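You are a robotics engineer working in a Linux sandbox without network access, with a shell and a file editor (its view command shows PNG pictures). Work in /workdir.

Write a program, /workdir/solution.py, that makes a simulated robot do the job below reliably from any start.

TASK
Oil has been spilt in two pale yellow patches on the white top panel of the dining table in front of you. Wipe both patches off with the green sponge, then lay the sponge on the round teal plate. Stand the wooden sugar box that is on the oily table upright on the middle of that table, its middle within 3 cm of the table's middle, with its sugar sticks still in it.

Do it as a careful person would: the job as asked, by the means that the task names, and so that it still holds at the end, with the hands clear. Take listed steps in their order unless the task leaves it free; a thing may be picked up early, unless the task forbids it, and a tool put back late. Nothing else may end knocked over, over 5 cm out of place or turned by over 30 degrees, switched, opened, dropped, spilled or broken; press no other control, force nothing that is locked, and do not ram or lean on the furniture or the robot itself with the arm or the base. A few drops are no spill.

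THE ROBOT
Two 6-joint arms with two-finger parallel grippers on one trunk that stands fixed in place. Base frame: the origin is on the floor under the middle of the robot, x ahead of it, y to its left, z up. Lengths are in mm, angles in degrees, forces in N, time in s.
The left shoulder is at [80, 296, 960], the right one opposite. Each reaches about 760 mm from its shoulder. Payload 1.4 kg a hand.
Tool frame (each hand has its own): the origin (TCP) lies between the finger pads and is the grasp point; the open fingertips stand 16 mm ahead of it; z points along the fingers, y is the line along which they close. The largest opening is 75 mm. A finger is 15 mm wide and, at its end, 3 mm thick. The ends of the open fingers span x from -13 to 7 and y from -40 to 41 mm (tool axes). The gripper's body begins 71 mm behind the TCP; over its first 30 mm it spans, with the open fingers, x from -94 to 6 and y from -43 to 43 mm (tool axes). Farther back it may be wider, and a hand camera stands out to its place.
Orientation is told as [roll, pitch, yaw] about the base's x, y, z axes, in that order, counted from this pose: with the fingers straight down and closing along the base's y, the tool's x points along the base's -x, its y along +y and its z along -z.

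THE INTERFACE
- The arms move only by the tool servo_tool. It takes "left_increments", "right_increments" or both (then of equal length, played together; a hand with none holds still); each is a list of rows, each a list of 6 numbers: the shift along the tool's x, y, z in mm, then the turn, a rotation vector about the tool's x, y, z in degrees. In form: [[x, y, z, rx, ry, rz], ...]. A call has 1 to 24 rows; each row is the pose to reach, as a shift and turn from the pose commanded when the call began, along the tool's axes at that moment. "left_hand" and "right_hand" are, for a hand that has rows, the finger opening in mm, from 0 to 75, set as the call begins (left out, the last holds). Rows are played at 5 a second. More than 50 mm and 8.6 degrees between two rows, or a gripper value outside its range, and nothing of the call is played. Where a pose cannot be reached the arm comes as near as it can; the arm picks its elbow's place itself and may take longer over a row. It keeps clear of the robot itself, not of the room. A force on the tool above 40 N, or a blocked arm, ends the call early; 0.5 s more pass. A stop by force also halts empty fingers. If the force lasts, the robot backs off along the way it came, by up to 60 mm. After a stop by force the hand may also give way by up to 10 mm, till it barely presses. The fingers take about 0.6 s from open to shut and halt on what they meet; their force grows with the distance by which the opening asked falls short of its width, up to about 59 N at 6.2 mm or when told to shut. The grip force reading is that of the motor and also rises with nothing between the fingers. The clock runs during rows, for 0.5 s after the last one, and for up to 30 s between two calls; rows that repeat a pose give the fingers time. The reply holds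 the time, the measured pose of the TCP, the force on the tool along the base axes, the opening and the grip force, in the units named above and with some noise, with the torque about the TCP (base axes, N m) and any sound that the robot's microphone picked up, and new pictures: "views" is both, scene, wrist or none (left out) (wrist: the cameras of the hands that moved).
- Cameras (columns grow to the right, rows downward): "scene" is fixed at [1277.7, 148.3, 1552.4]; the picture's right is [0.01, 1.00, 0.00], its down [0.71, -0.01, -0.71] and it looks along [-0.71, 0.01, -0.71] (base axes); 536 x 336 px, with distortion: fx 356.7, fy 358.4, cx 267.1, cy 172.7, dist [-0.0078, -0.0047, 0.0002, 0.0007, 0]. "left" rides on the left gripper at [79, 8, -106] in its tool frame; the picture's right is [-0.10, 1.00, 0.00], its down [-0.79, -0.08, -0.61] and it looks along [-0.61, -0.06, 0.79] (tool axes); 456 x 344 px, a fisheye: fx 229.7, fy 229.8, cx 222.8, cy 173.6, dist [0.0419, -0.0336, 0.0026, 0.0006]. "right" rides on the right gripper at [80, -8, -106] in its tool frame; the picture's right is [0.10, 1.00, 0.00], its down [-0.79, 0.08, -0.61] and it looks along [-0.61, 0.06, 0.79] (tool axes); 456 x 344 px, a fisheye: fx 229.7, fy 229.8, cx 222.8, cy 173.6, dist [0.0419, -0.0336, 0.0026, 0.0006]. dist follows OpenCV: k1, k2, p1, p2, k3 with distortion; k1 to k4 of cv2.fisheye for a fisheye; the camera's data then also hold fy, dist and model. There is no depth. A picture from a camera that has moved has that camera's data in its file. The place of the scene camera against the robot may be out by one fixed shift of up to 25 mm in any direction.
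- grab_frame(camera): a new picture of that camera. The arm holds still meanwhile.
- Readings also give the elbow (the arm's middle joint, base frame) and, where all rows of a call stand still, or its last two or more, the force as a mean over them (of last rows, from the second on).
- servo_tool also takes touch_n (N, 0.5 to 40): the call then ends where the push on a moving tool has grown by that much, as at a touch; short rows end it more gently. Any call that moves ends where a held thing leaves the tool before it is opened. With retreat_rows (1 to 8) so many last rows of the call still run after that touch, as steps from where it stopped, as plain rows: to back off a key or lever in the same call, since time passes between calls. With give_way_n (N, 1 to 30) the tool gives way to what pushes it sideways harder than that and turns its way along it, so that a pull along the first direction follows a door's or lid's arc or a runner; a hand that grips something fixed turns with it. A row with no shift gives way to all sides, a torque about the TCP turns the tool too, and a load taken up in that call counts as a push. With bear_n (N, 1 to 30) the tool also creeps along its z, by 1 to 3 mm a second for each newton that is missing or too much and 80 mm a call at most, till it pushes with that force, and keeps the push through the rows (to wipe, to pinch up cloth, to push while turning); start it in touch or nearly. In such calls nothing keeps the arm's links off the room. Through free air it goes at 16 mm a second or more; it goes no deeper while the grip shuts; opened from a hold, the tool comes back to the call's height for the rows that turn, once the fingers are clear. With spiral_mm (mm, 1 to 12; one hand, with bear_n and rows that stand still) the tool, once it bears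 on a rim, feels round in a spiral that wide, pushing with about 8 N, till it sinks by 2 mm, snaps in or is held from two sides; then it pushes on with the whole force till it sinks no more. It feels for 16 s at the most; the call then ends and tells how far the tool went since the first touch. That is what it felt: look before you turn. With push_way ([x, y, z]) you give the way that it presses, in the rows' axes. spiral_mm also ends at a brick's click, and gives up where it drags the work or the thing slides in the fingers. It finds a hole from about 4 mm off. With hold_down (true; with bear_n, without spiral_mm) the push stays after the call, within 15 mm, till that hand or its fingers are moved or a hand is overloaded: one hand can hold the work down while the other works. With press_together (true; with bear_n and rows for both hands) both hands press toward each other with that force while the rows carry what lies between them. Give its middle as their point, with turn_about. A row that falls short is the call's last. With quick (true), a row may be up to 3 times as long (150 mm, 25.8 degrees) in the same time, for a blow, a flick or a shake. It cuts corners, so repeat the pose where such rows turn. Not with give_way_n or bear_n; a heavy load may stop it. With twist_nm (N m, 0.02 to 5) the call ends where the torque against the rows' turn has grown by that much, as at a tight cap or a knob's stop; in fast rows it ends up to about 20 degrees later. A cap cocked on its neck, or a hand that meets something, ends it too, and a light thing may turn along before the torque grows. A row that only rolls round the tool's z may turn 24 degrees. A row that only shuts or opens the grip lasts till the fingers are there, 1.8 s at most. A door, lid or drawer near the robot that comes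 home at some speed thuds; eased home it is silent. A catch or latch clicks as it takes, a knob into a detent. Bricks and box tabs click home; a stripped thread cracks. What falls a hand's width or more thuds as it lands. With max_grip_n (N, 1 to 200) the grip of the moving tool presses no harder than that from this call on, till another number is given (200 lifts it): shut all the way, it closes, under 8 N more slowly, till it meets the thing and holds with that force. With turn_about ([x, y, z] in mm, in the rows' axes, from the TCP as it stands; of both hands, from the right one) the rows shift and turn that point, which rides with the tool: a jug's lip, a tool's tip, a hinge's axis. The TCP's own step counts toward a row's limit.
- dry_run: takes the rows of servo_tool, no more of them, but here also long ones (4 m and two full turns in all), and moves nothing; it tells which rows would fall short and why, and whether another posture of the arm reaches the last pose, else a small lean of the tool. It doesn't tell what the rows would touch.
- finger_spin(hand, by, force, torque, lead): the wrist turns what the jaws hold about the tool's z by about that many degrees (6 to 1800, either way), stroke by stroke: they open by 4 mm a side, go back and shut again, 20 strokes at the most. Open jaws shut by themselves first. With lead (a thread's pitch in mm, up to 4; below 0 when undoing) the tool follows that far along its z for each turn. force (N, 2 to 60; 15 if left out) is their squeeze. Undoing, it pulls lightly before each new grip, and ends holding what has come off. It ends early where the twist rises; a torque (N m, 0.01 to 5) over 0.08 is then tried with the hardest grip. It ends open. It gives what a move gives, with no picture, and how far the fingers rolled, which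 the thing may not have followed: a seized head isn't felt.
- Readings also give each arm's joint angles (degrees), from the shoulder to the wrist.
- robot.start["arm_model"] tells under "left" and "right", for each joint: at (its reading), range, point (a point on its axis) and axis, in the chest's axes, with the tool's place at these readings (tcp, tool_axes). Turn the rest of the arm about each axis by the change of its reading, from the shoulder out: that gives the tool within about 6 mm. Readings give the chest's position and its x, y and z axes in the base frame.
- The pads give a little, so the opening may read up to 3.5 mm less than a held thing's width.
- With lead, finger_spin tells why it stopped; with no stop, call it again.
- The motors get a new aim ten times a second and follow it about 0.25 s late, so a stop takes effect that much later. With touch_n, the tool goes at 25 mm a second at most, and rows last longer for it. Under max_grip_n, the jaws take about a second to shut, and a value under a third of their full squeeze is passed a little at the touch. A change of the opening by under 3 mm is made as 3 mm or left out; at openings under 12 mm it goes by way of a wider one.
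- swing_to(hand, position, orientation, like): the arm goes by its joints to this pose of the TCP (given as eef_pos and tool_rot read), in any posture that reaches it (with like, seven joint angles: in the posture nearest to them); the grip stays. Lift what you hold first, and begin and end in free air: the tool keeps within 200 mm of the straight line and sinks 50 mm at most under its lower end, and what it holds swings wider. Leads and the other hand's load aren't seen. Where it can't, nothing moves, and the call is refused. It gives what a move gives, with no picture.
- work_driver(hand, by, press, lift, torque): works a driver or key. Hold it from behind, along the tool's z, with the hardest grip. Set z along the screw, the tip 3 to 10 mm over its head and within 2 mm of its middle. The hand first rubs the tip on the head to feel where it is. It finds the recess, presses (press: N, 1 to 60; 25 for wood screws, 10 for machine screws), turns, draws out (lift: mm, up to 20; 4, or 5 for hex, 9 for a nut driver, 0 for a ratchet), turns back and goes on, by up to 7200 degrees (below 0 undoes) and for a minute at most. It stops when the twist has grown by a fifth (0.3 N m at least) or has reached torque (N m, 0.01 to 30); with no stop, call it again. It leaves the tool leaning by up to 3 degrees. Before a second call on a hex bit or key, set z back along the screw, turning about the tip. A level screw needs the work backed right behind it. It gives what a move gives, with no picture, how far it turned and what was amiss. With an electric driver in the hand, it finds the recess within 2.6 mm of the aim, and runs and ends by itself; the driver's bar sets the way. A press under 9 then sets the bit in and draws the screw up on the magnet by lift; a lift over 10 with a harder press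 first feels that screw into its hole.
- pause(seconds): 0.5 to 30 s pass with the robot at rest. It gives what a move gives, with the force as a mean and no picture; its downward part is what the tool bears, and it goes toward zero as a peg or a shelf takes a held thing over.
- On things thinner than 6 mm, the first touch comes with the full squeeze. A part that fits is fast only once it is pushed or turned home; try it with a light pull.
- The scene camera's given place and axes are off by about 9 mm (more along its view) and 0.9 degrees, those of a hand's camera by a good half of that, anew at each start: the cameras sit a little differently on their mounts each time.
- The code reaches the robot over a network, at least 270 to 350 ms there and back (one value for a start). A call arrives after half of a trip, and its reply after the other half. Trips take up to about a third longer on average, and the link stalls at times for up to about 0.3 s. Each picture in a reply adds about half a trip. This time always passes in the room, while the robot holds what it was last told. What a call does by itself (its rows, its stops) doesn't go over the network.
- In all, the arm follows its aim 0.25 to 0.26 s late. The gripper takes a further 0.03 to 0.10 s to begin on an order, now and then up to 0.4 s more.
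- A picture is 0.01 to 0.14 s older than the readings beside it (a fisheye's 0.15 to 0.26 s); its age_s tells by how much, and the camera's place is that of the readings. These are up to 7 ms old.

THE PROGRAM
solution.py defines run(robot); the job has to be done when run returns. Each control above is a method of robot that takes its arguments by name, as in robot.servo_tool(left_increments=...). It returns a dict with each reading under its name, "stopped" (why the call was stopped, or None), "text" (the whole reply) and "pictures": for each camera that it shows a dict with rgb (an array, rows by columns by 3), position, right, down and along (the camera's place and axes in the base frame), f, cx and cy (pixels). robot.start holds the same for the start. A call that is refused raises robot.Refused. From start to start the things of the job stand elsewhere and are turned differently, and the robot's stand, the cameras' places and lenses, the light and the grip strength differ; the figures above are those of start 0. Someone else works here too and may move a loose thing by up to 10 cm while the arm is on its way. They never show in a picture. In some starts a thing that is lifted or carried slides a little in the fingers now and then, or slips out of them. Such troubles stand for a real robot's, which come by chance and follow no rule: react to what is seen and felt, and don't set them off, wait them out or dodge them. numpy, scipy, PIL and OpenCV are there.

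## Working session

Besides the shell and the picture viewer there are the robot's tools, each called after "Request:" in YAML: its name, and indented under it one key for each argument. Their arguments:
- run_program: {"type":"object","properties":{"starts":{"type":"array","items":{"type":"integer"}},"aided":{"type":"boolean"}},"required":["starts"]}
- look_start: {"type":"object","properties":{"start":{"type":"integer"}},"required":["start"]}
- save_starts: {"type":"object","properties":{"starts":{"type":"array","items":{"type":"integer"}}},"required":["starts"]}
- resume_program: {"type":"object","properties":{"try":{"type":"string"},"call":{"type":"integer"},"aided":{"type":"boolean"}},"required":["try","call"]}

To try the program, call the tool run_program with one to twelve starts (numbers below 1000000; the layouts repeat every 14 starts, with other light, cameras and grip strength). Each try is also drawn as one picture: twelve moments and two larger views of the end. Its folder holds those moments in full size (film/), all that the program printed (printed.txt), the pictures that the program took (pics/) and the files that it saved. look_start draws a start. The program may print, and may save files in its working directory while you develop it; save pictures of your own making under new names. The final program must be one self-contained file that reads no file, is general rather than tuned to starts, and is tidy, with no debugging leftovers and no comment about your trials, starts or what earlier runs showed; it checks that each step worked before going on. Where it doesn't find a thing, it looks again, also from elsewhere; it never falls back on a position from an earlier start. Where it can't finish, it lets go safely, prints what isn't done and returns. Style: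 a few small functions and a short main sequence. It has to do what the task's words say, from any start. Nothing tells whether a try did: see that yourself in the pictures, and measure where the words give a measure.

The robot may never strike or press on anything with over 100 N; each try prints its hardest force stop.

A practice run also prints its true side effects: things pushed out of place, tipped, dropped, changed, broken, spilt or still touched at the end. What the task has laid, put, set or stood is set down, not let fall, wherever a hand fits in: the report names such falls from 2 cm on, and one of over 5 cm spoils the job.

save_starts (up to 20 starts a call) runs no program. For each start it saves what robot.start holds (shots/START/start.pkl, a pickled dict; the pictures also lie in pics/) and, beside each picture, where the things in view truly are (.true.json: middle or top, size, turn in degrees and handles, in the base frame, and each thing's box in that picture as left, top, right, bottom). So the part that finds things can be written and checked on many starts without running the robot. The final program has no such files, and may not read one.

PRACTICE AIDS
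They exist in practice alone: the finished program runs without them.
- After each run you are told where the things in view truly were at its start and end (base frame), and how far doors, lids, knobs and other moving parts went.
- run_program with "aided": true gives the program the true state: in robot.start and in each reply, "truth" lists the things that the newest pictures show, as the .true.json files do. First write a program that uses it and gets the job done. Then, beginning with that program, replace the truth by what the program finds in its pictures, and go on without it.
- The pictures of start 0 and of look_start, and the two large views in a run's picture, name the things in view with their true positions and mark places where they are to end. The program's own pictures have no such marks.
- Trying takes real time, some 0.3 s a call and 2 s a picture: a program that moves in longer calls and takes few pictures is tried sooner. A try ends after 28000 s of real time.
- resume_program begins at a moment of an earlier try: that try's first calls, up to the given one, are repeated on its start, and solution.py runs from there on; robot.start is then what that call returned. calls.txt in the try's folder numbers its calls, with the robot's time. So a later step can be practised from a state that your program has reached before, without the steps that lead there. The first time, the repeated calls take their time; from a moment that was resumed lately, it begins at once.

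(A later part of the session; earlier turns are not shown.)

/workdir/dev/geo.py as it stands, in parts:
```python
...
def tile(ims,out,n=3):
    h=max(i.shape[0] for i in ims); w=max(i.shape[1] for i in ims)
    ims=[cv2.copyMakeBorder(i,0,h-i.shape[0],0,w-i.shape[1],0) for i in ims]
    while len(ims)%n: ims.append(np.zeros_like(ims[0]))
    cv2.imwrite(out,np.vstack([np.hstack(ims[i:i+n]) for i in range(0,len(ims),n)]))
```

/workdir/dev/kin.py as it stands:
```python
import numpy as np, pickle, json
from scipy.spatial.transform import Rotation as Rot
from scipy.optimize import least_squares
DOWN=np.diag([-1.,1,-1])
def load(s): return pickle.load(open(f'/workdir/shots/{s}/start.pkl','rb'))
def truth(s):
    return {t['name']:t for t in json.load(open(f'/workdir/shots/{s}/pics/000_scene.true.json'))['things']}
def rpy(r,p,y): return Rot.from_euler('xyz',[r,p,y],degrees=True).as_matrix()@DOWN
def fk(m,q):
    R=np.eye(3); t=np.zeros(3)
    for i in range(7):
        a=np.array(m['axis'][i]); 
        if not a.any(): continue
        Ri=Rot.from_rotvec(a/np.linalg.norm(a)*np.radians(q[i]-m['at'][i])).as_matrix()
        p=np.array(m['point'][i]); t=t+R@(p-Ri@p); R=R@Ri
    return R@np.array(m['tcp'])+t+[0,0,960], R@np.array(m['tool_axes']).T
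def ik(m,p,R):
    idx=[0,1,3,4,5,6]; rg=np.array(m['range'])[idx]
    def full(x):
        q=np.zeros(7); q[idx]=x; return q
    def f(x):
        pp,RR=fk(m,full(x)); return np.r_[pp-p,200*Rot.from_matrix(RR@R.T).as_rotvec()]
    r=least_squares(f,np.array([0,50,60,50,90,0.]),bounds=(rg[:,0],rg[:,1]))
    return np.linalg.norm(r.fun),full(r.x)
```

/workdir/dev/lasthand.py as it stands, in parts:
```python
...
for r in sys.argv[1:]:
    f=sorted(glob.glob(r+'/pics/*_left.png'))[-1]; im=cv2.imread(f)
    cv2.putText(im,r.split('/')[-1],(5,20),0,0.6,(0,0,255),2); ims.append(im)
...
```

View /workdir/dev/z_ends044.png

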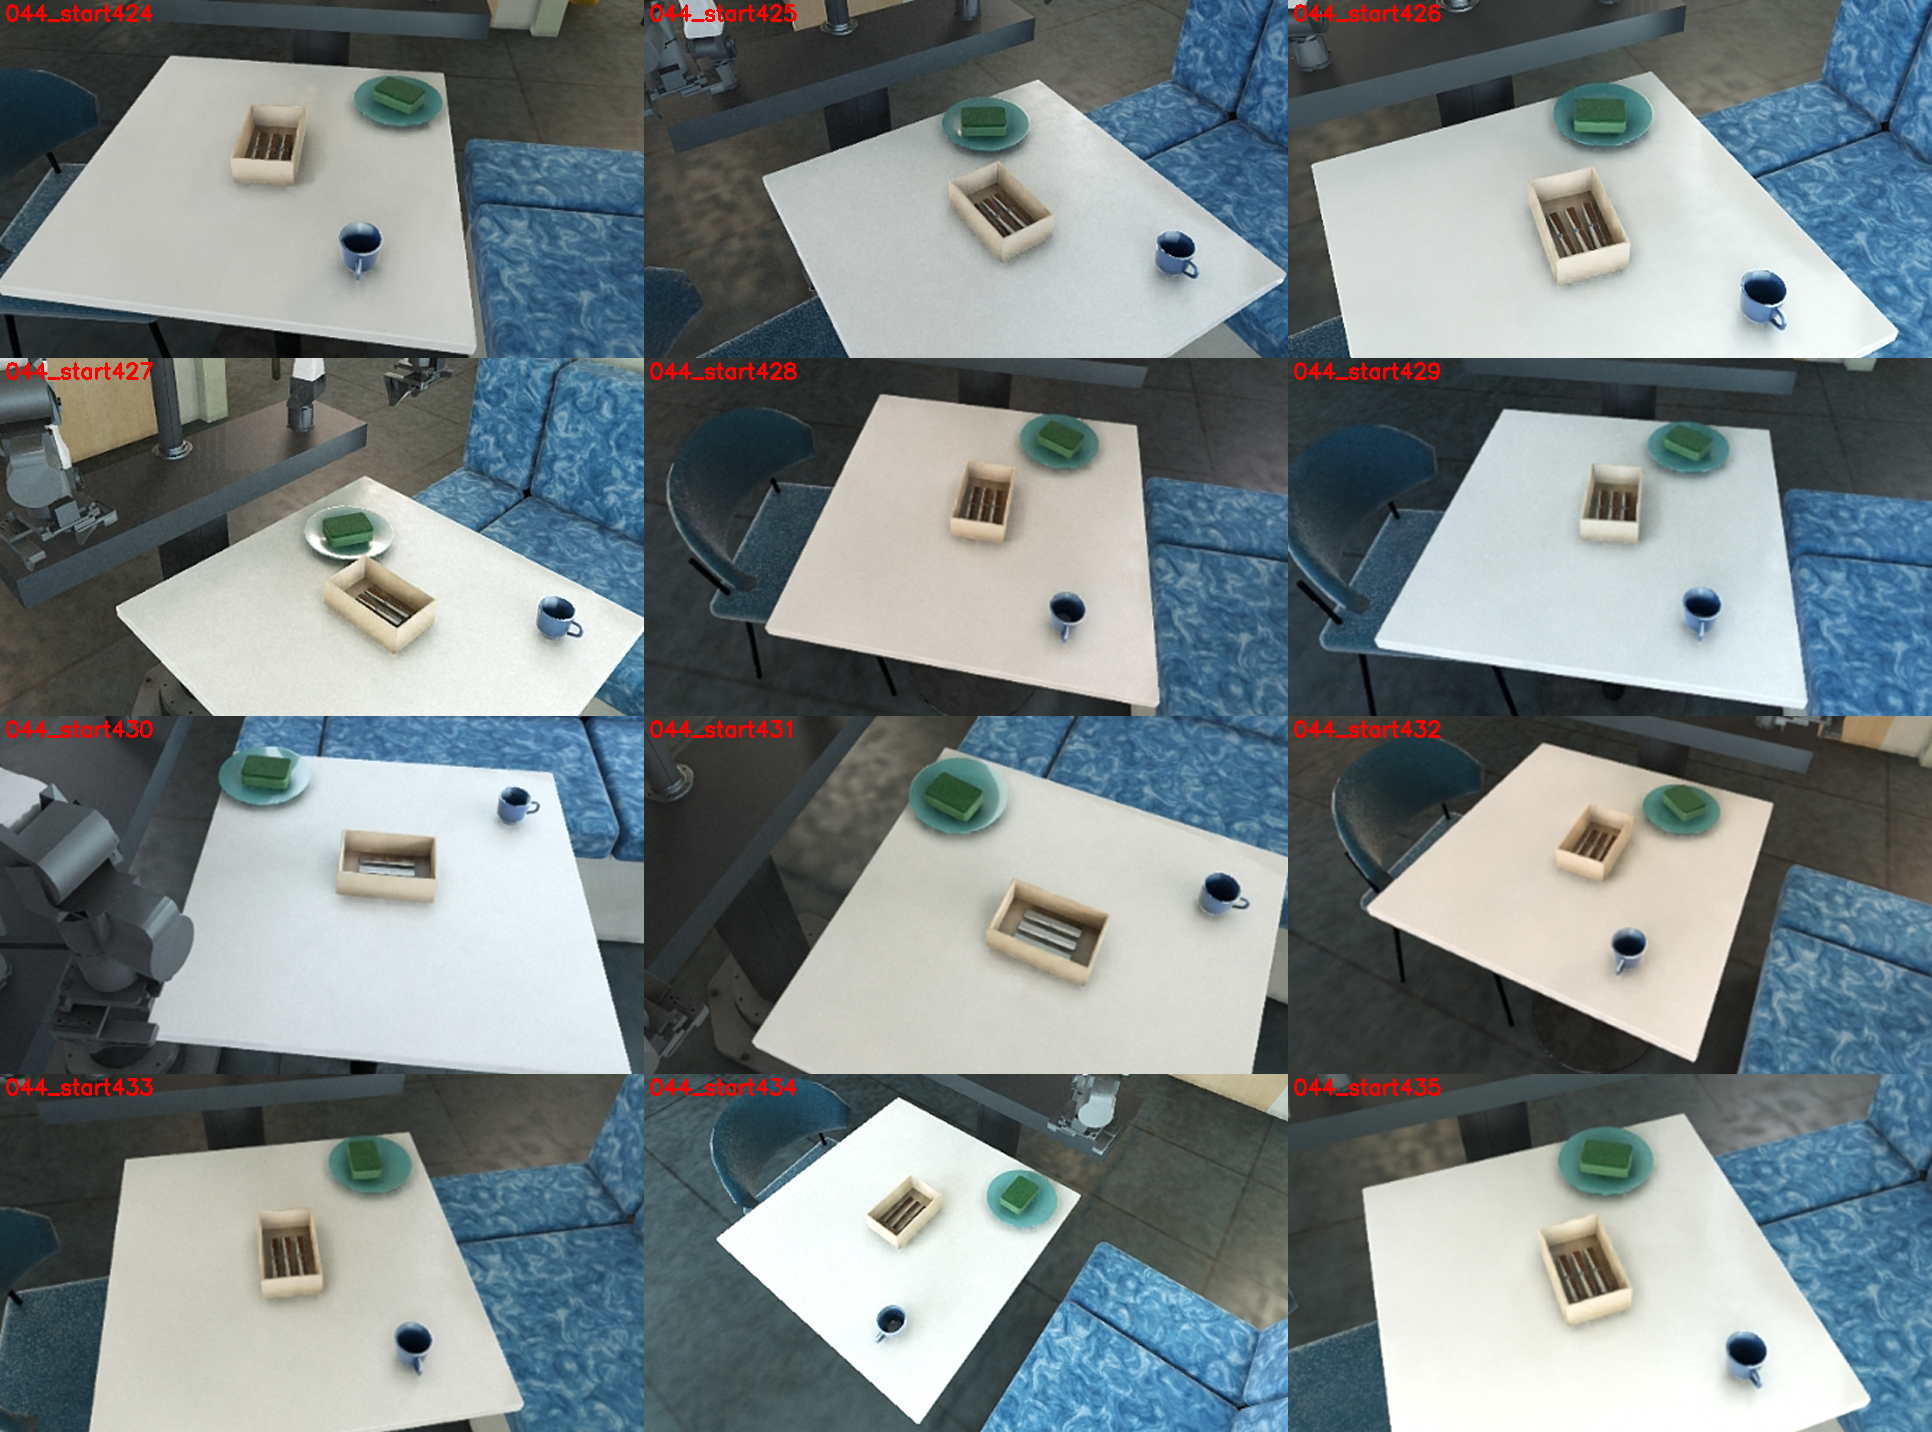

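View /workdir/dev/z_ends045.png

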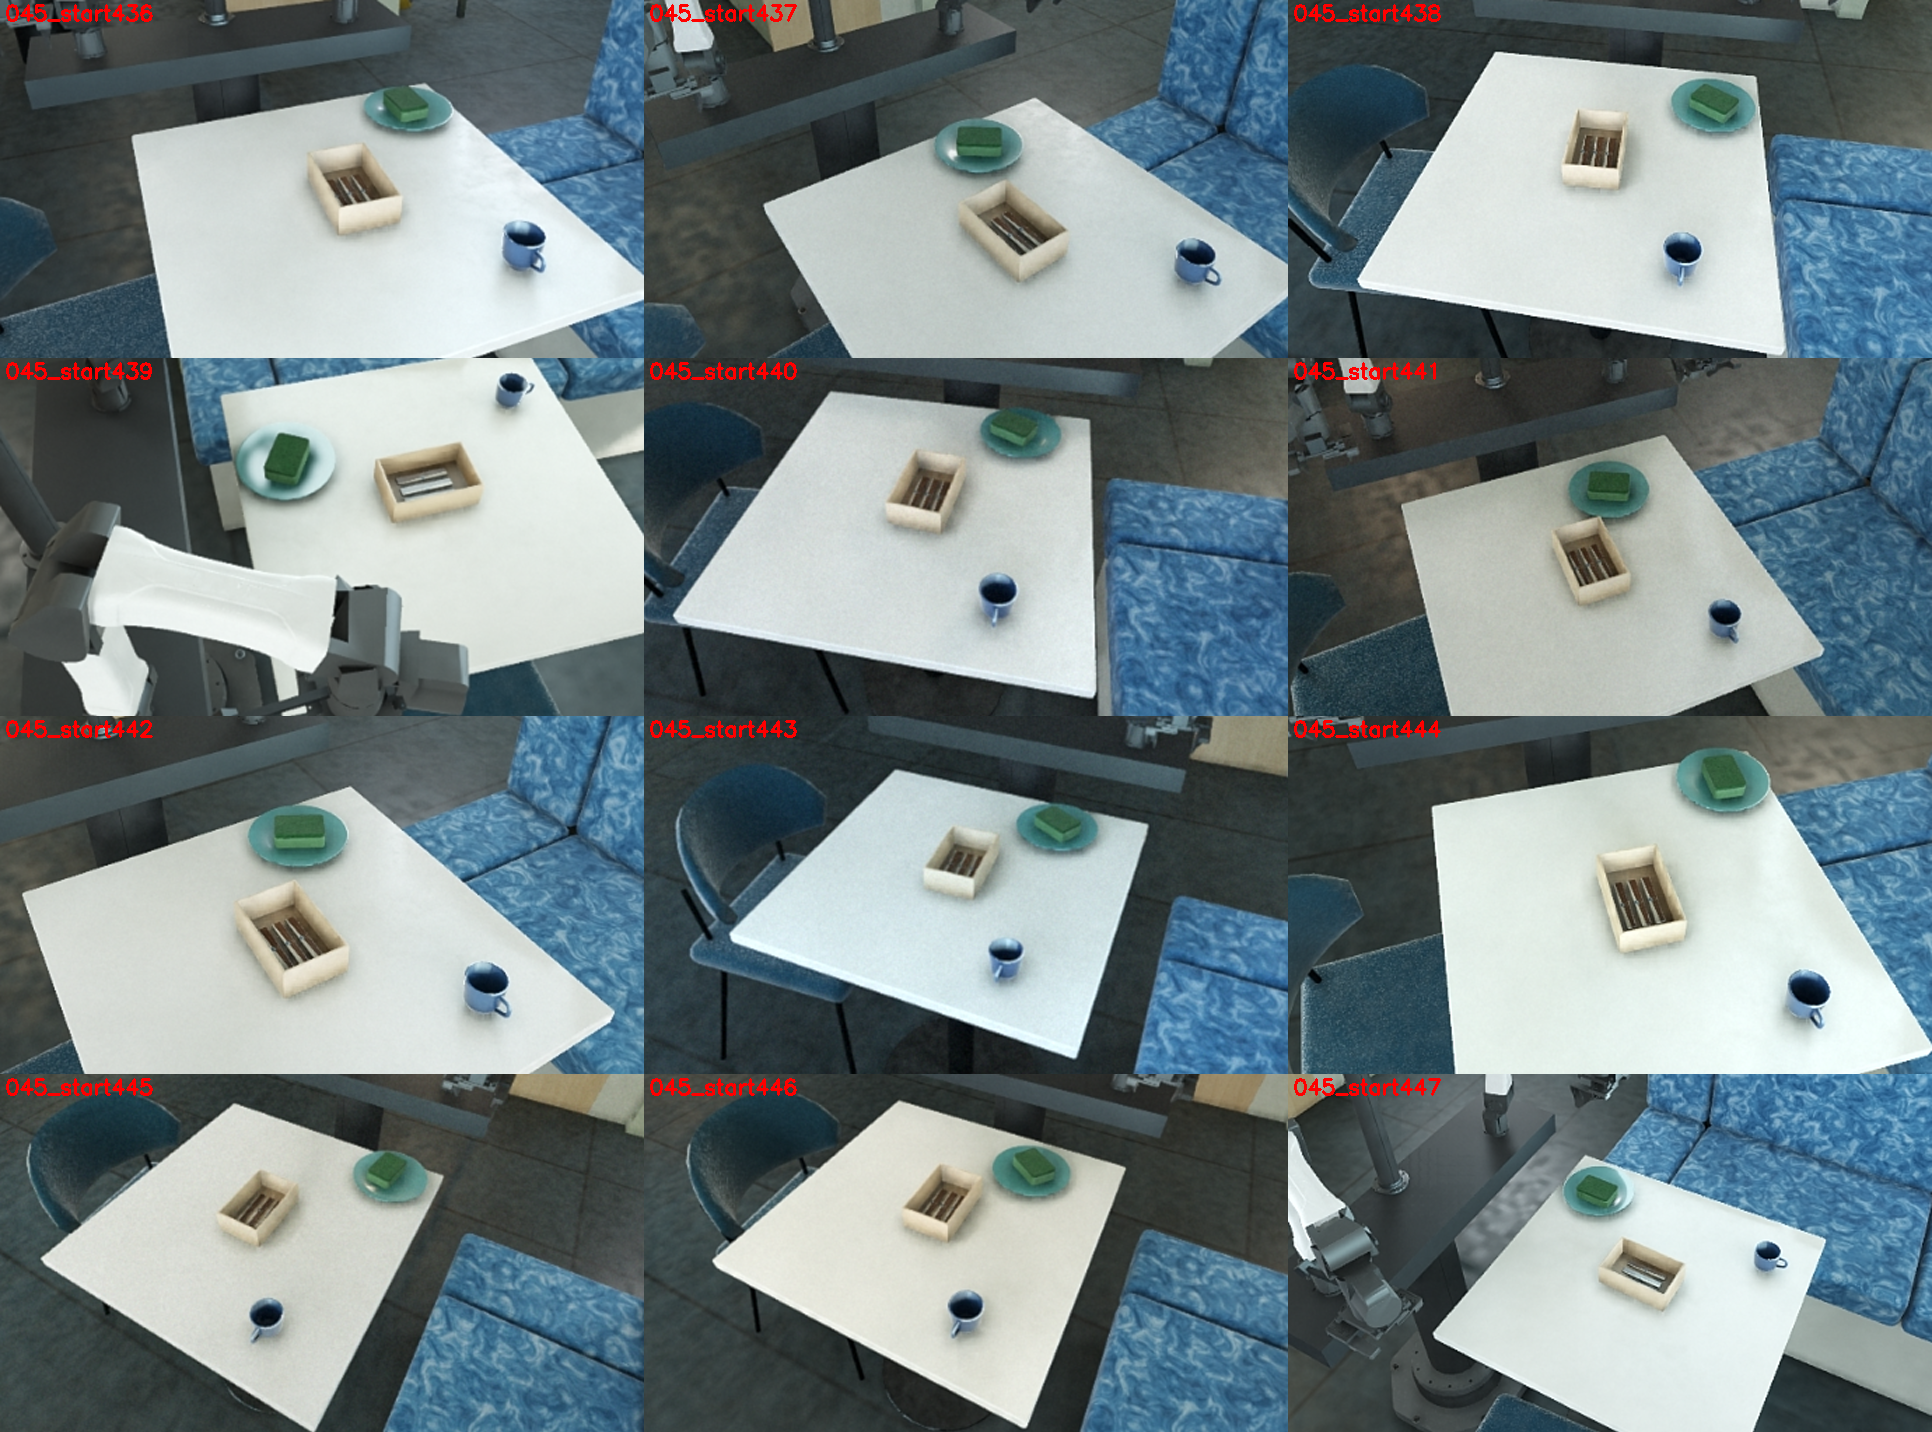

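View /workdir/dev/z_hand044.png

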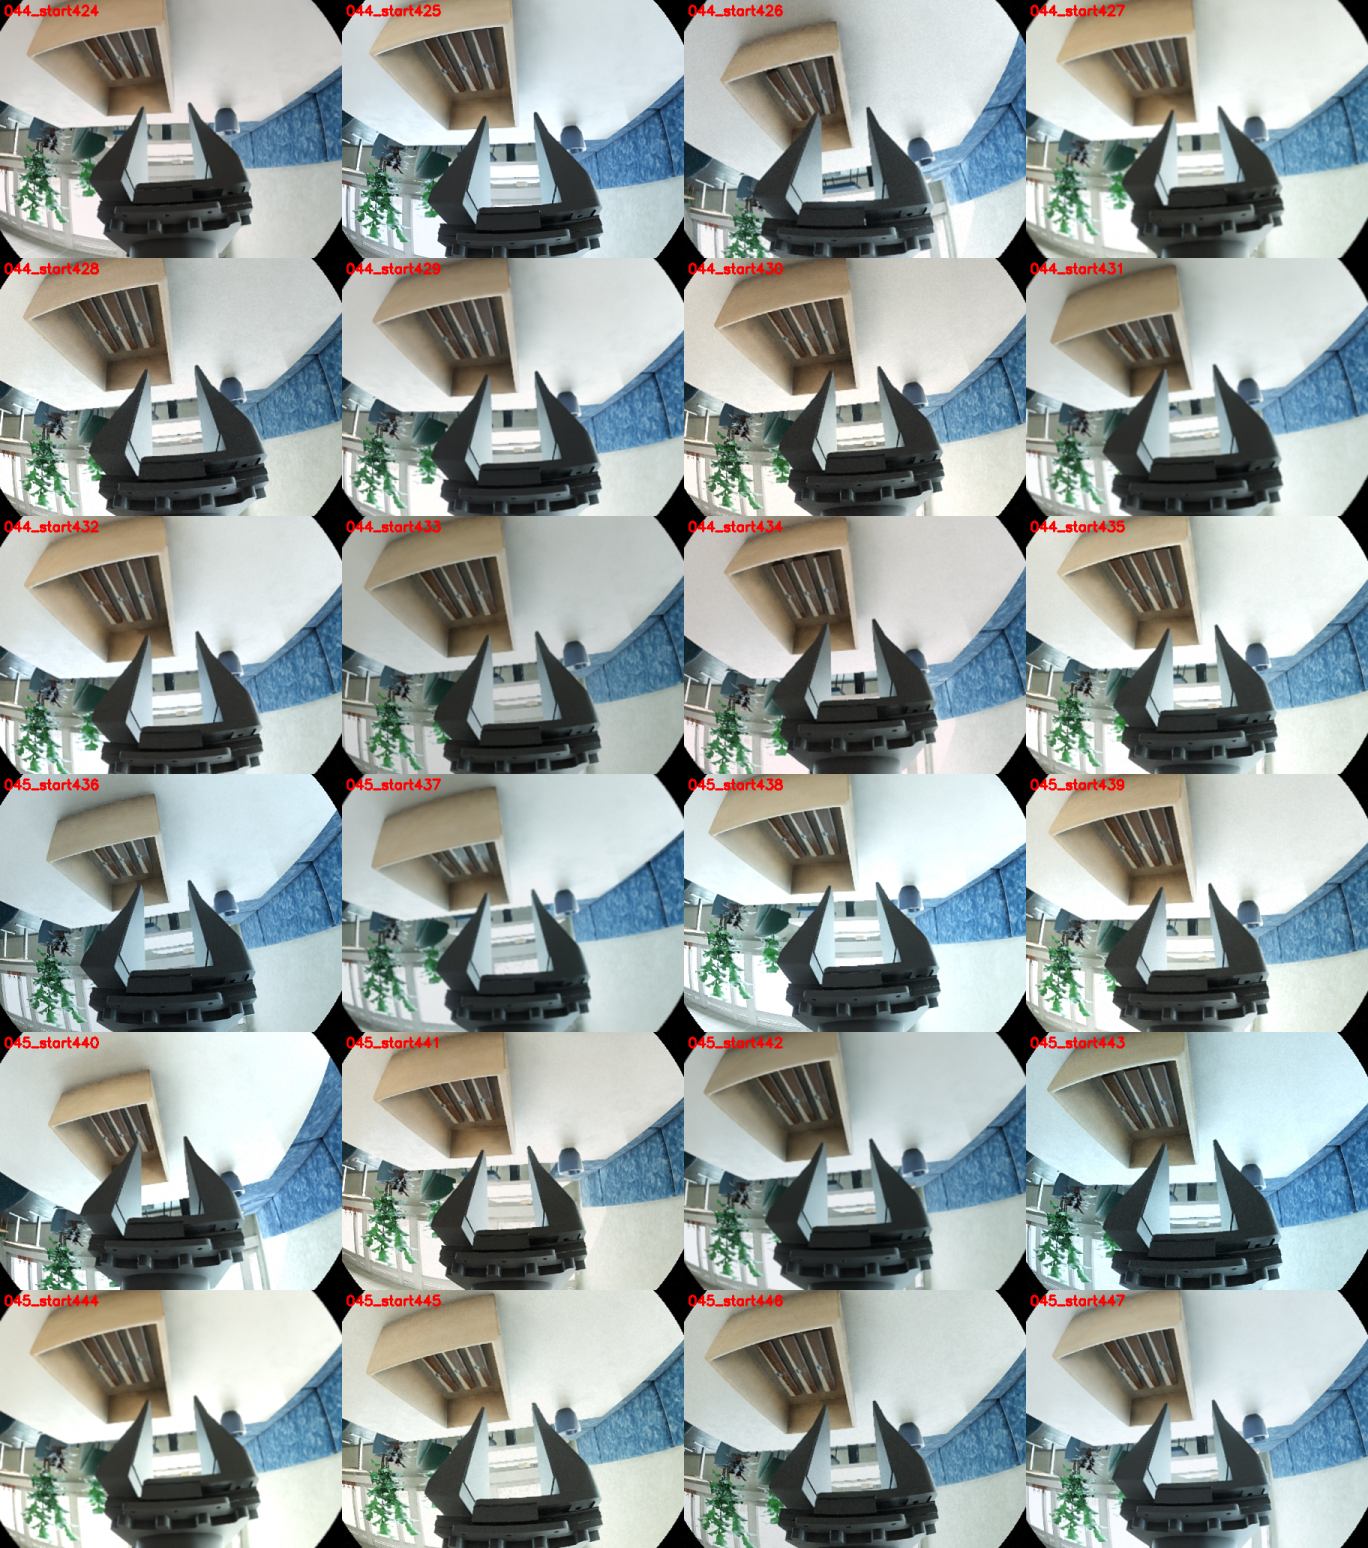

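```bash
cd /workdir; md5sum solution.py runs/04[2-5]_*/solution.py | cut -c1-32 | sort | uniq -c; grep -n -i "truth\|open(\|pickle\|print(" solution.py; ls runs/044_start434/pics/*.png | xargs -n1 basename | tr '\n' ' '; cd dev; python - <<'E'
from geo import *
import glob
d='/workdir/runs/044_start434/pics/'
fs=[d+'000_scene.png']+sorted(glob.glob(d+'*_right.png'))[1:2]+sorted(glob.glob(d+'*_left.png'))[1:3]
ims=[]
for f in fs:
    im=cv2.resize(cv2.imread(f),(760,520),interpolation=cv2.INTER_CUBIC); cv2.putText(im,f.split('/')[-1],(5,22),0,0.7,(0,0,255),2); ims.append(im)
tile(ims,'/workdir/dev/z_434.png',2)
E
```

```text
     49 b5022ee1256776e98baea8c062e1354b
708:                print("Setback in letting go:", trouble)
719:                print("Setback:", trouble)
734:            print("Not done:", task)
000_left.png 000_right.png 000_scene.png 001_scene.png 002_scene.png 003_scene.png 004_scene.png 007_right.png 007_scene.png 009_scene.png 011_right.png 011_scene.png 013_right.png 013_scene.png 023_scene.png 051_scene.png 083_left.png 083_scene.png 085_scene.png 094_right.png 094_scene.png 097_scene.png 098_scene.png 099_scene.png 100_scene.png 102_left.png 102_scene.png 104_left.png 104_scene.png 120_scene.png 126_left.png 126_scene.png 129_scene.png 130_scene.png 131_scene.png 133_left.png 133_scene.png 136_left.png 136_scene.png 156_left.png 156_scene.png 159_scene.png 160_scene.png 161_scene.png 
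```

View /workdir/dev/z_434.png

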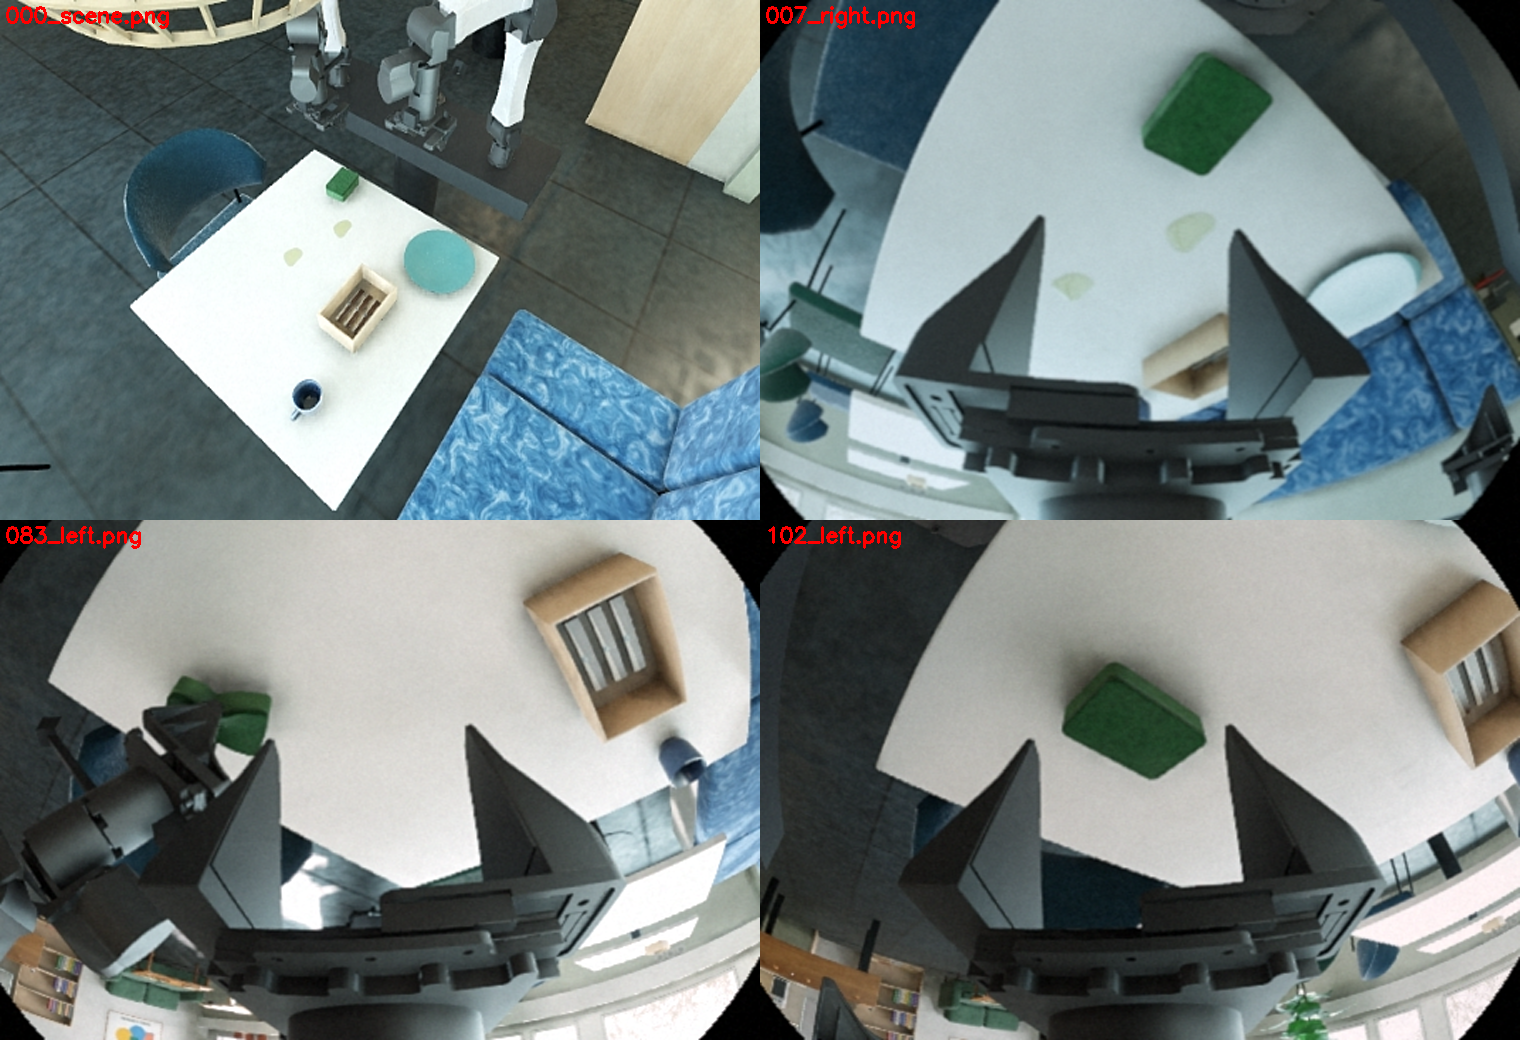

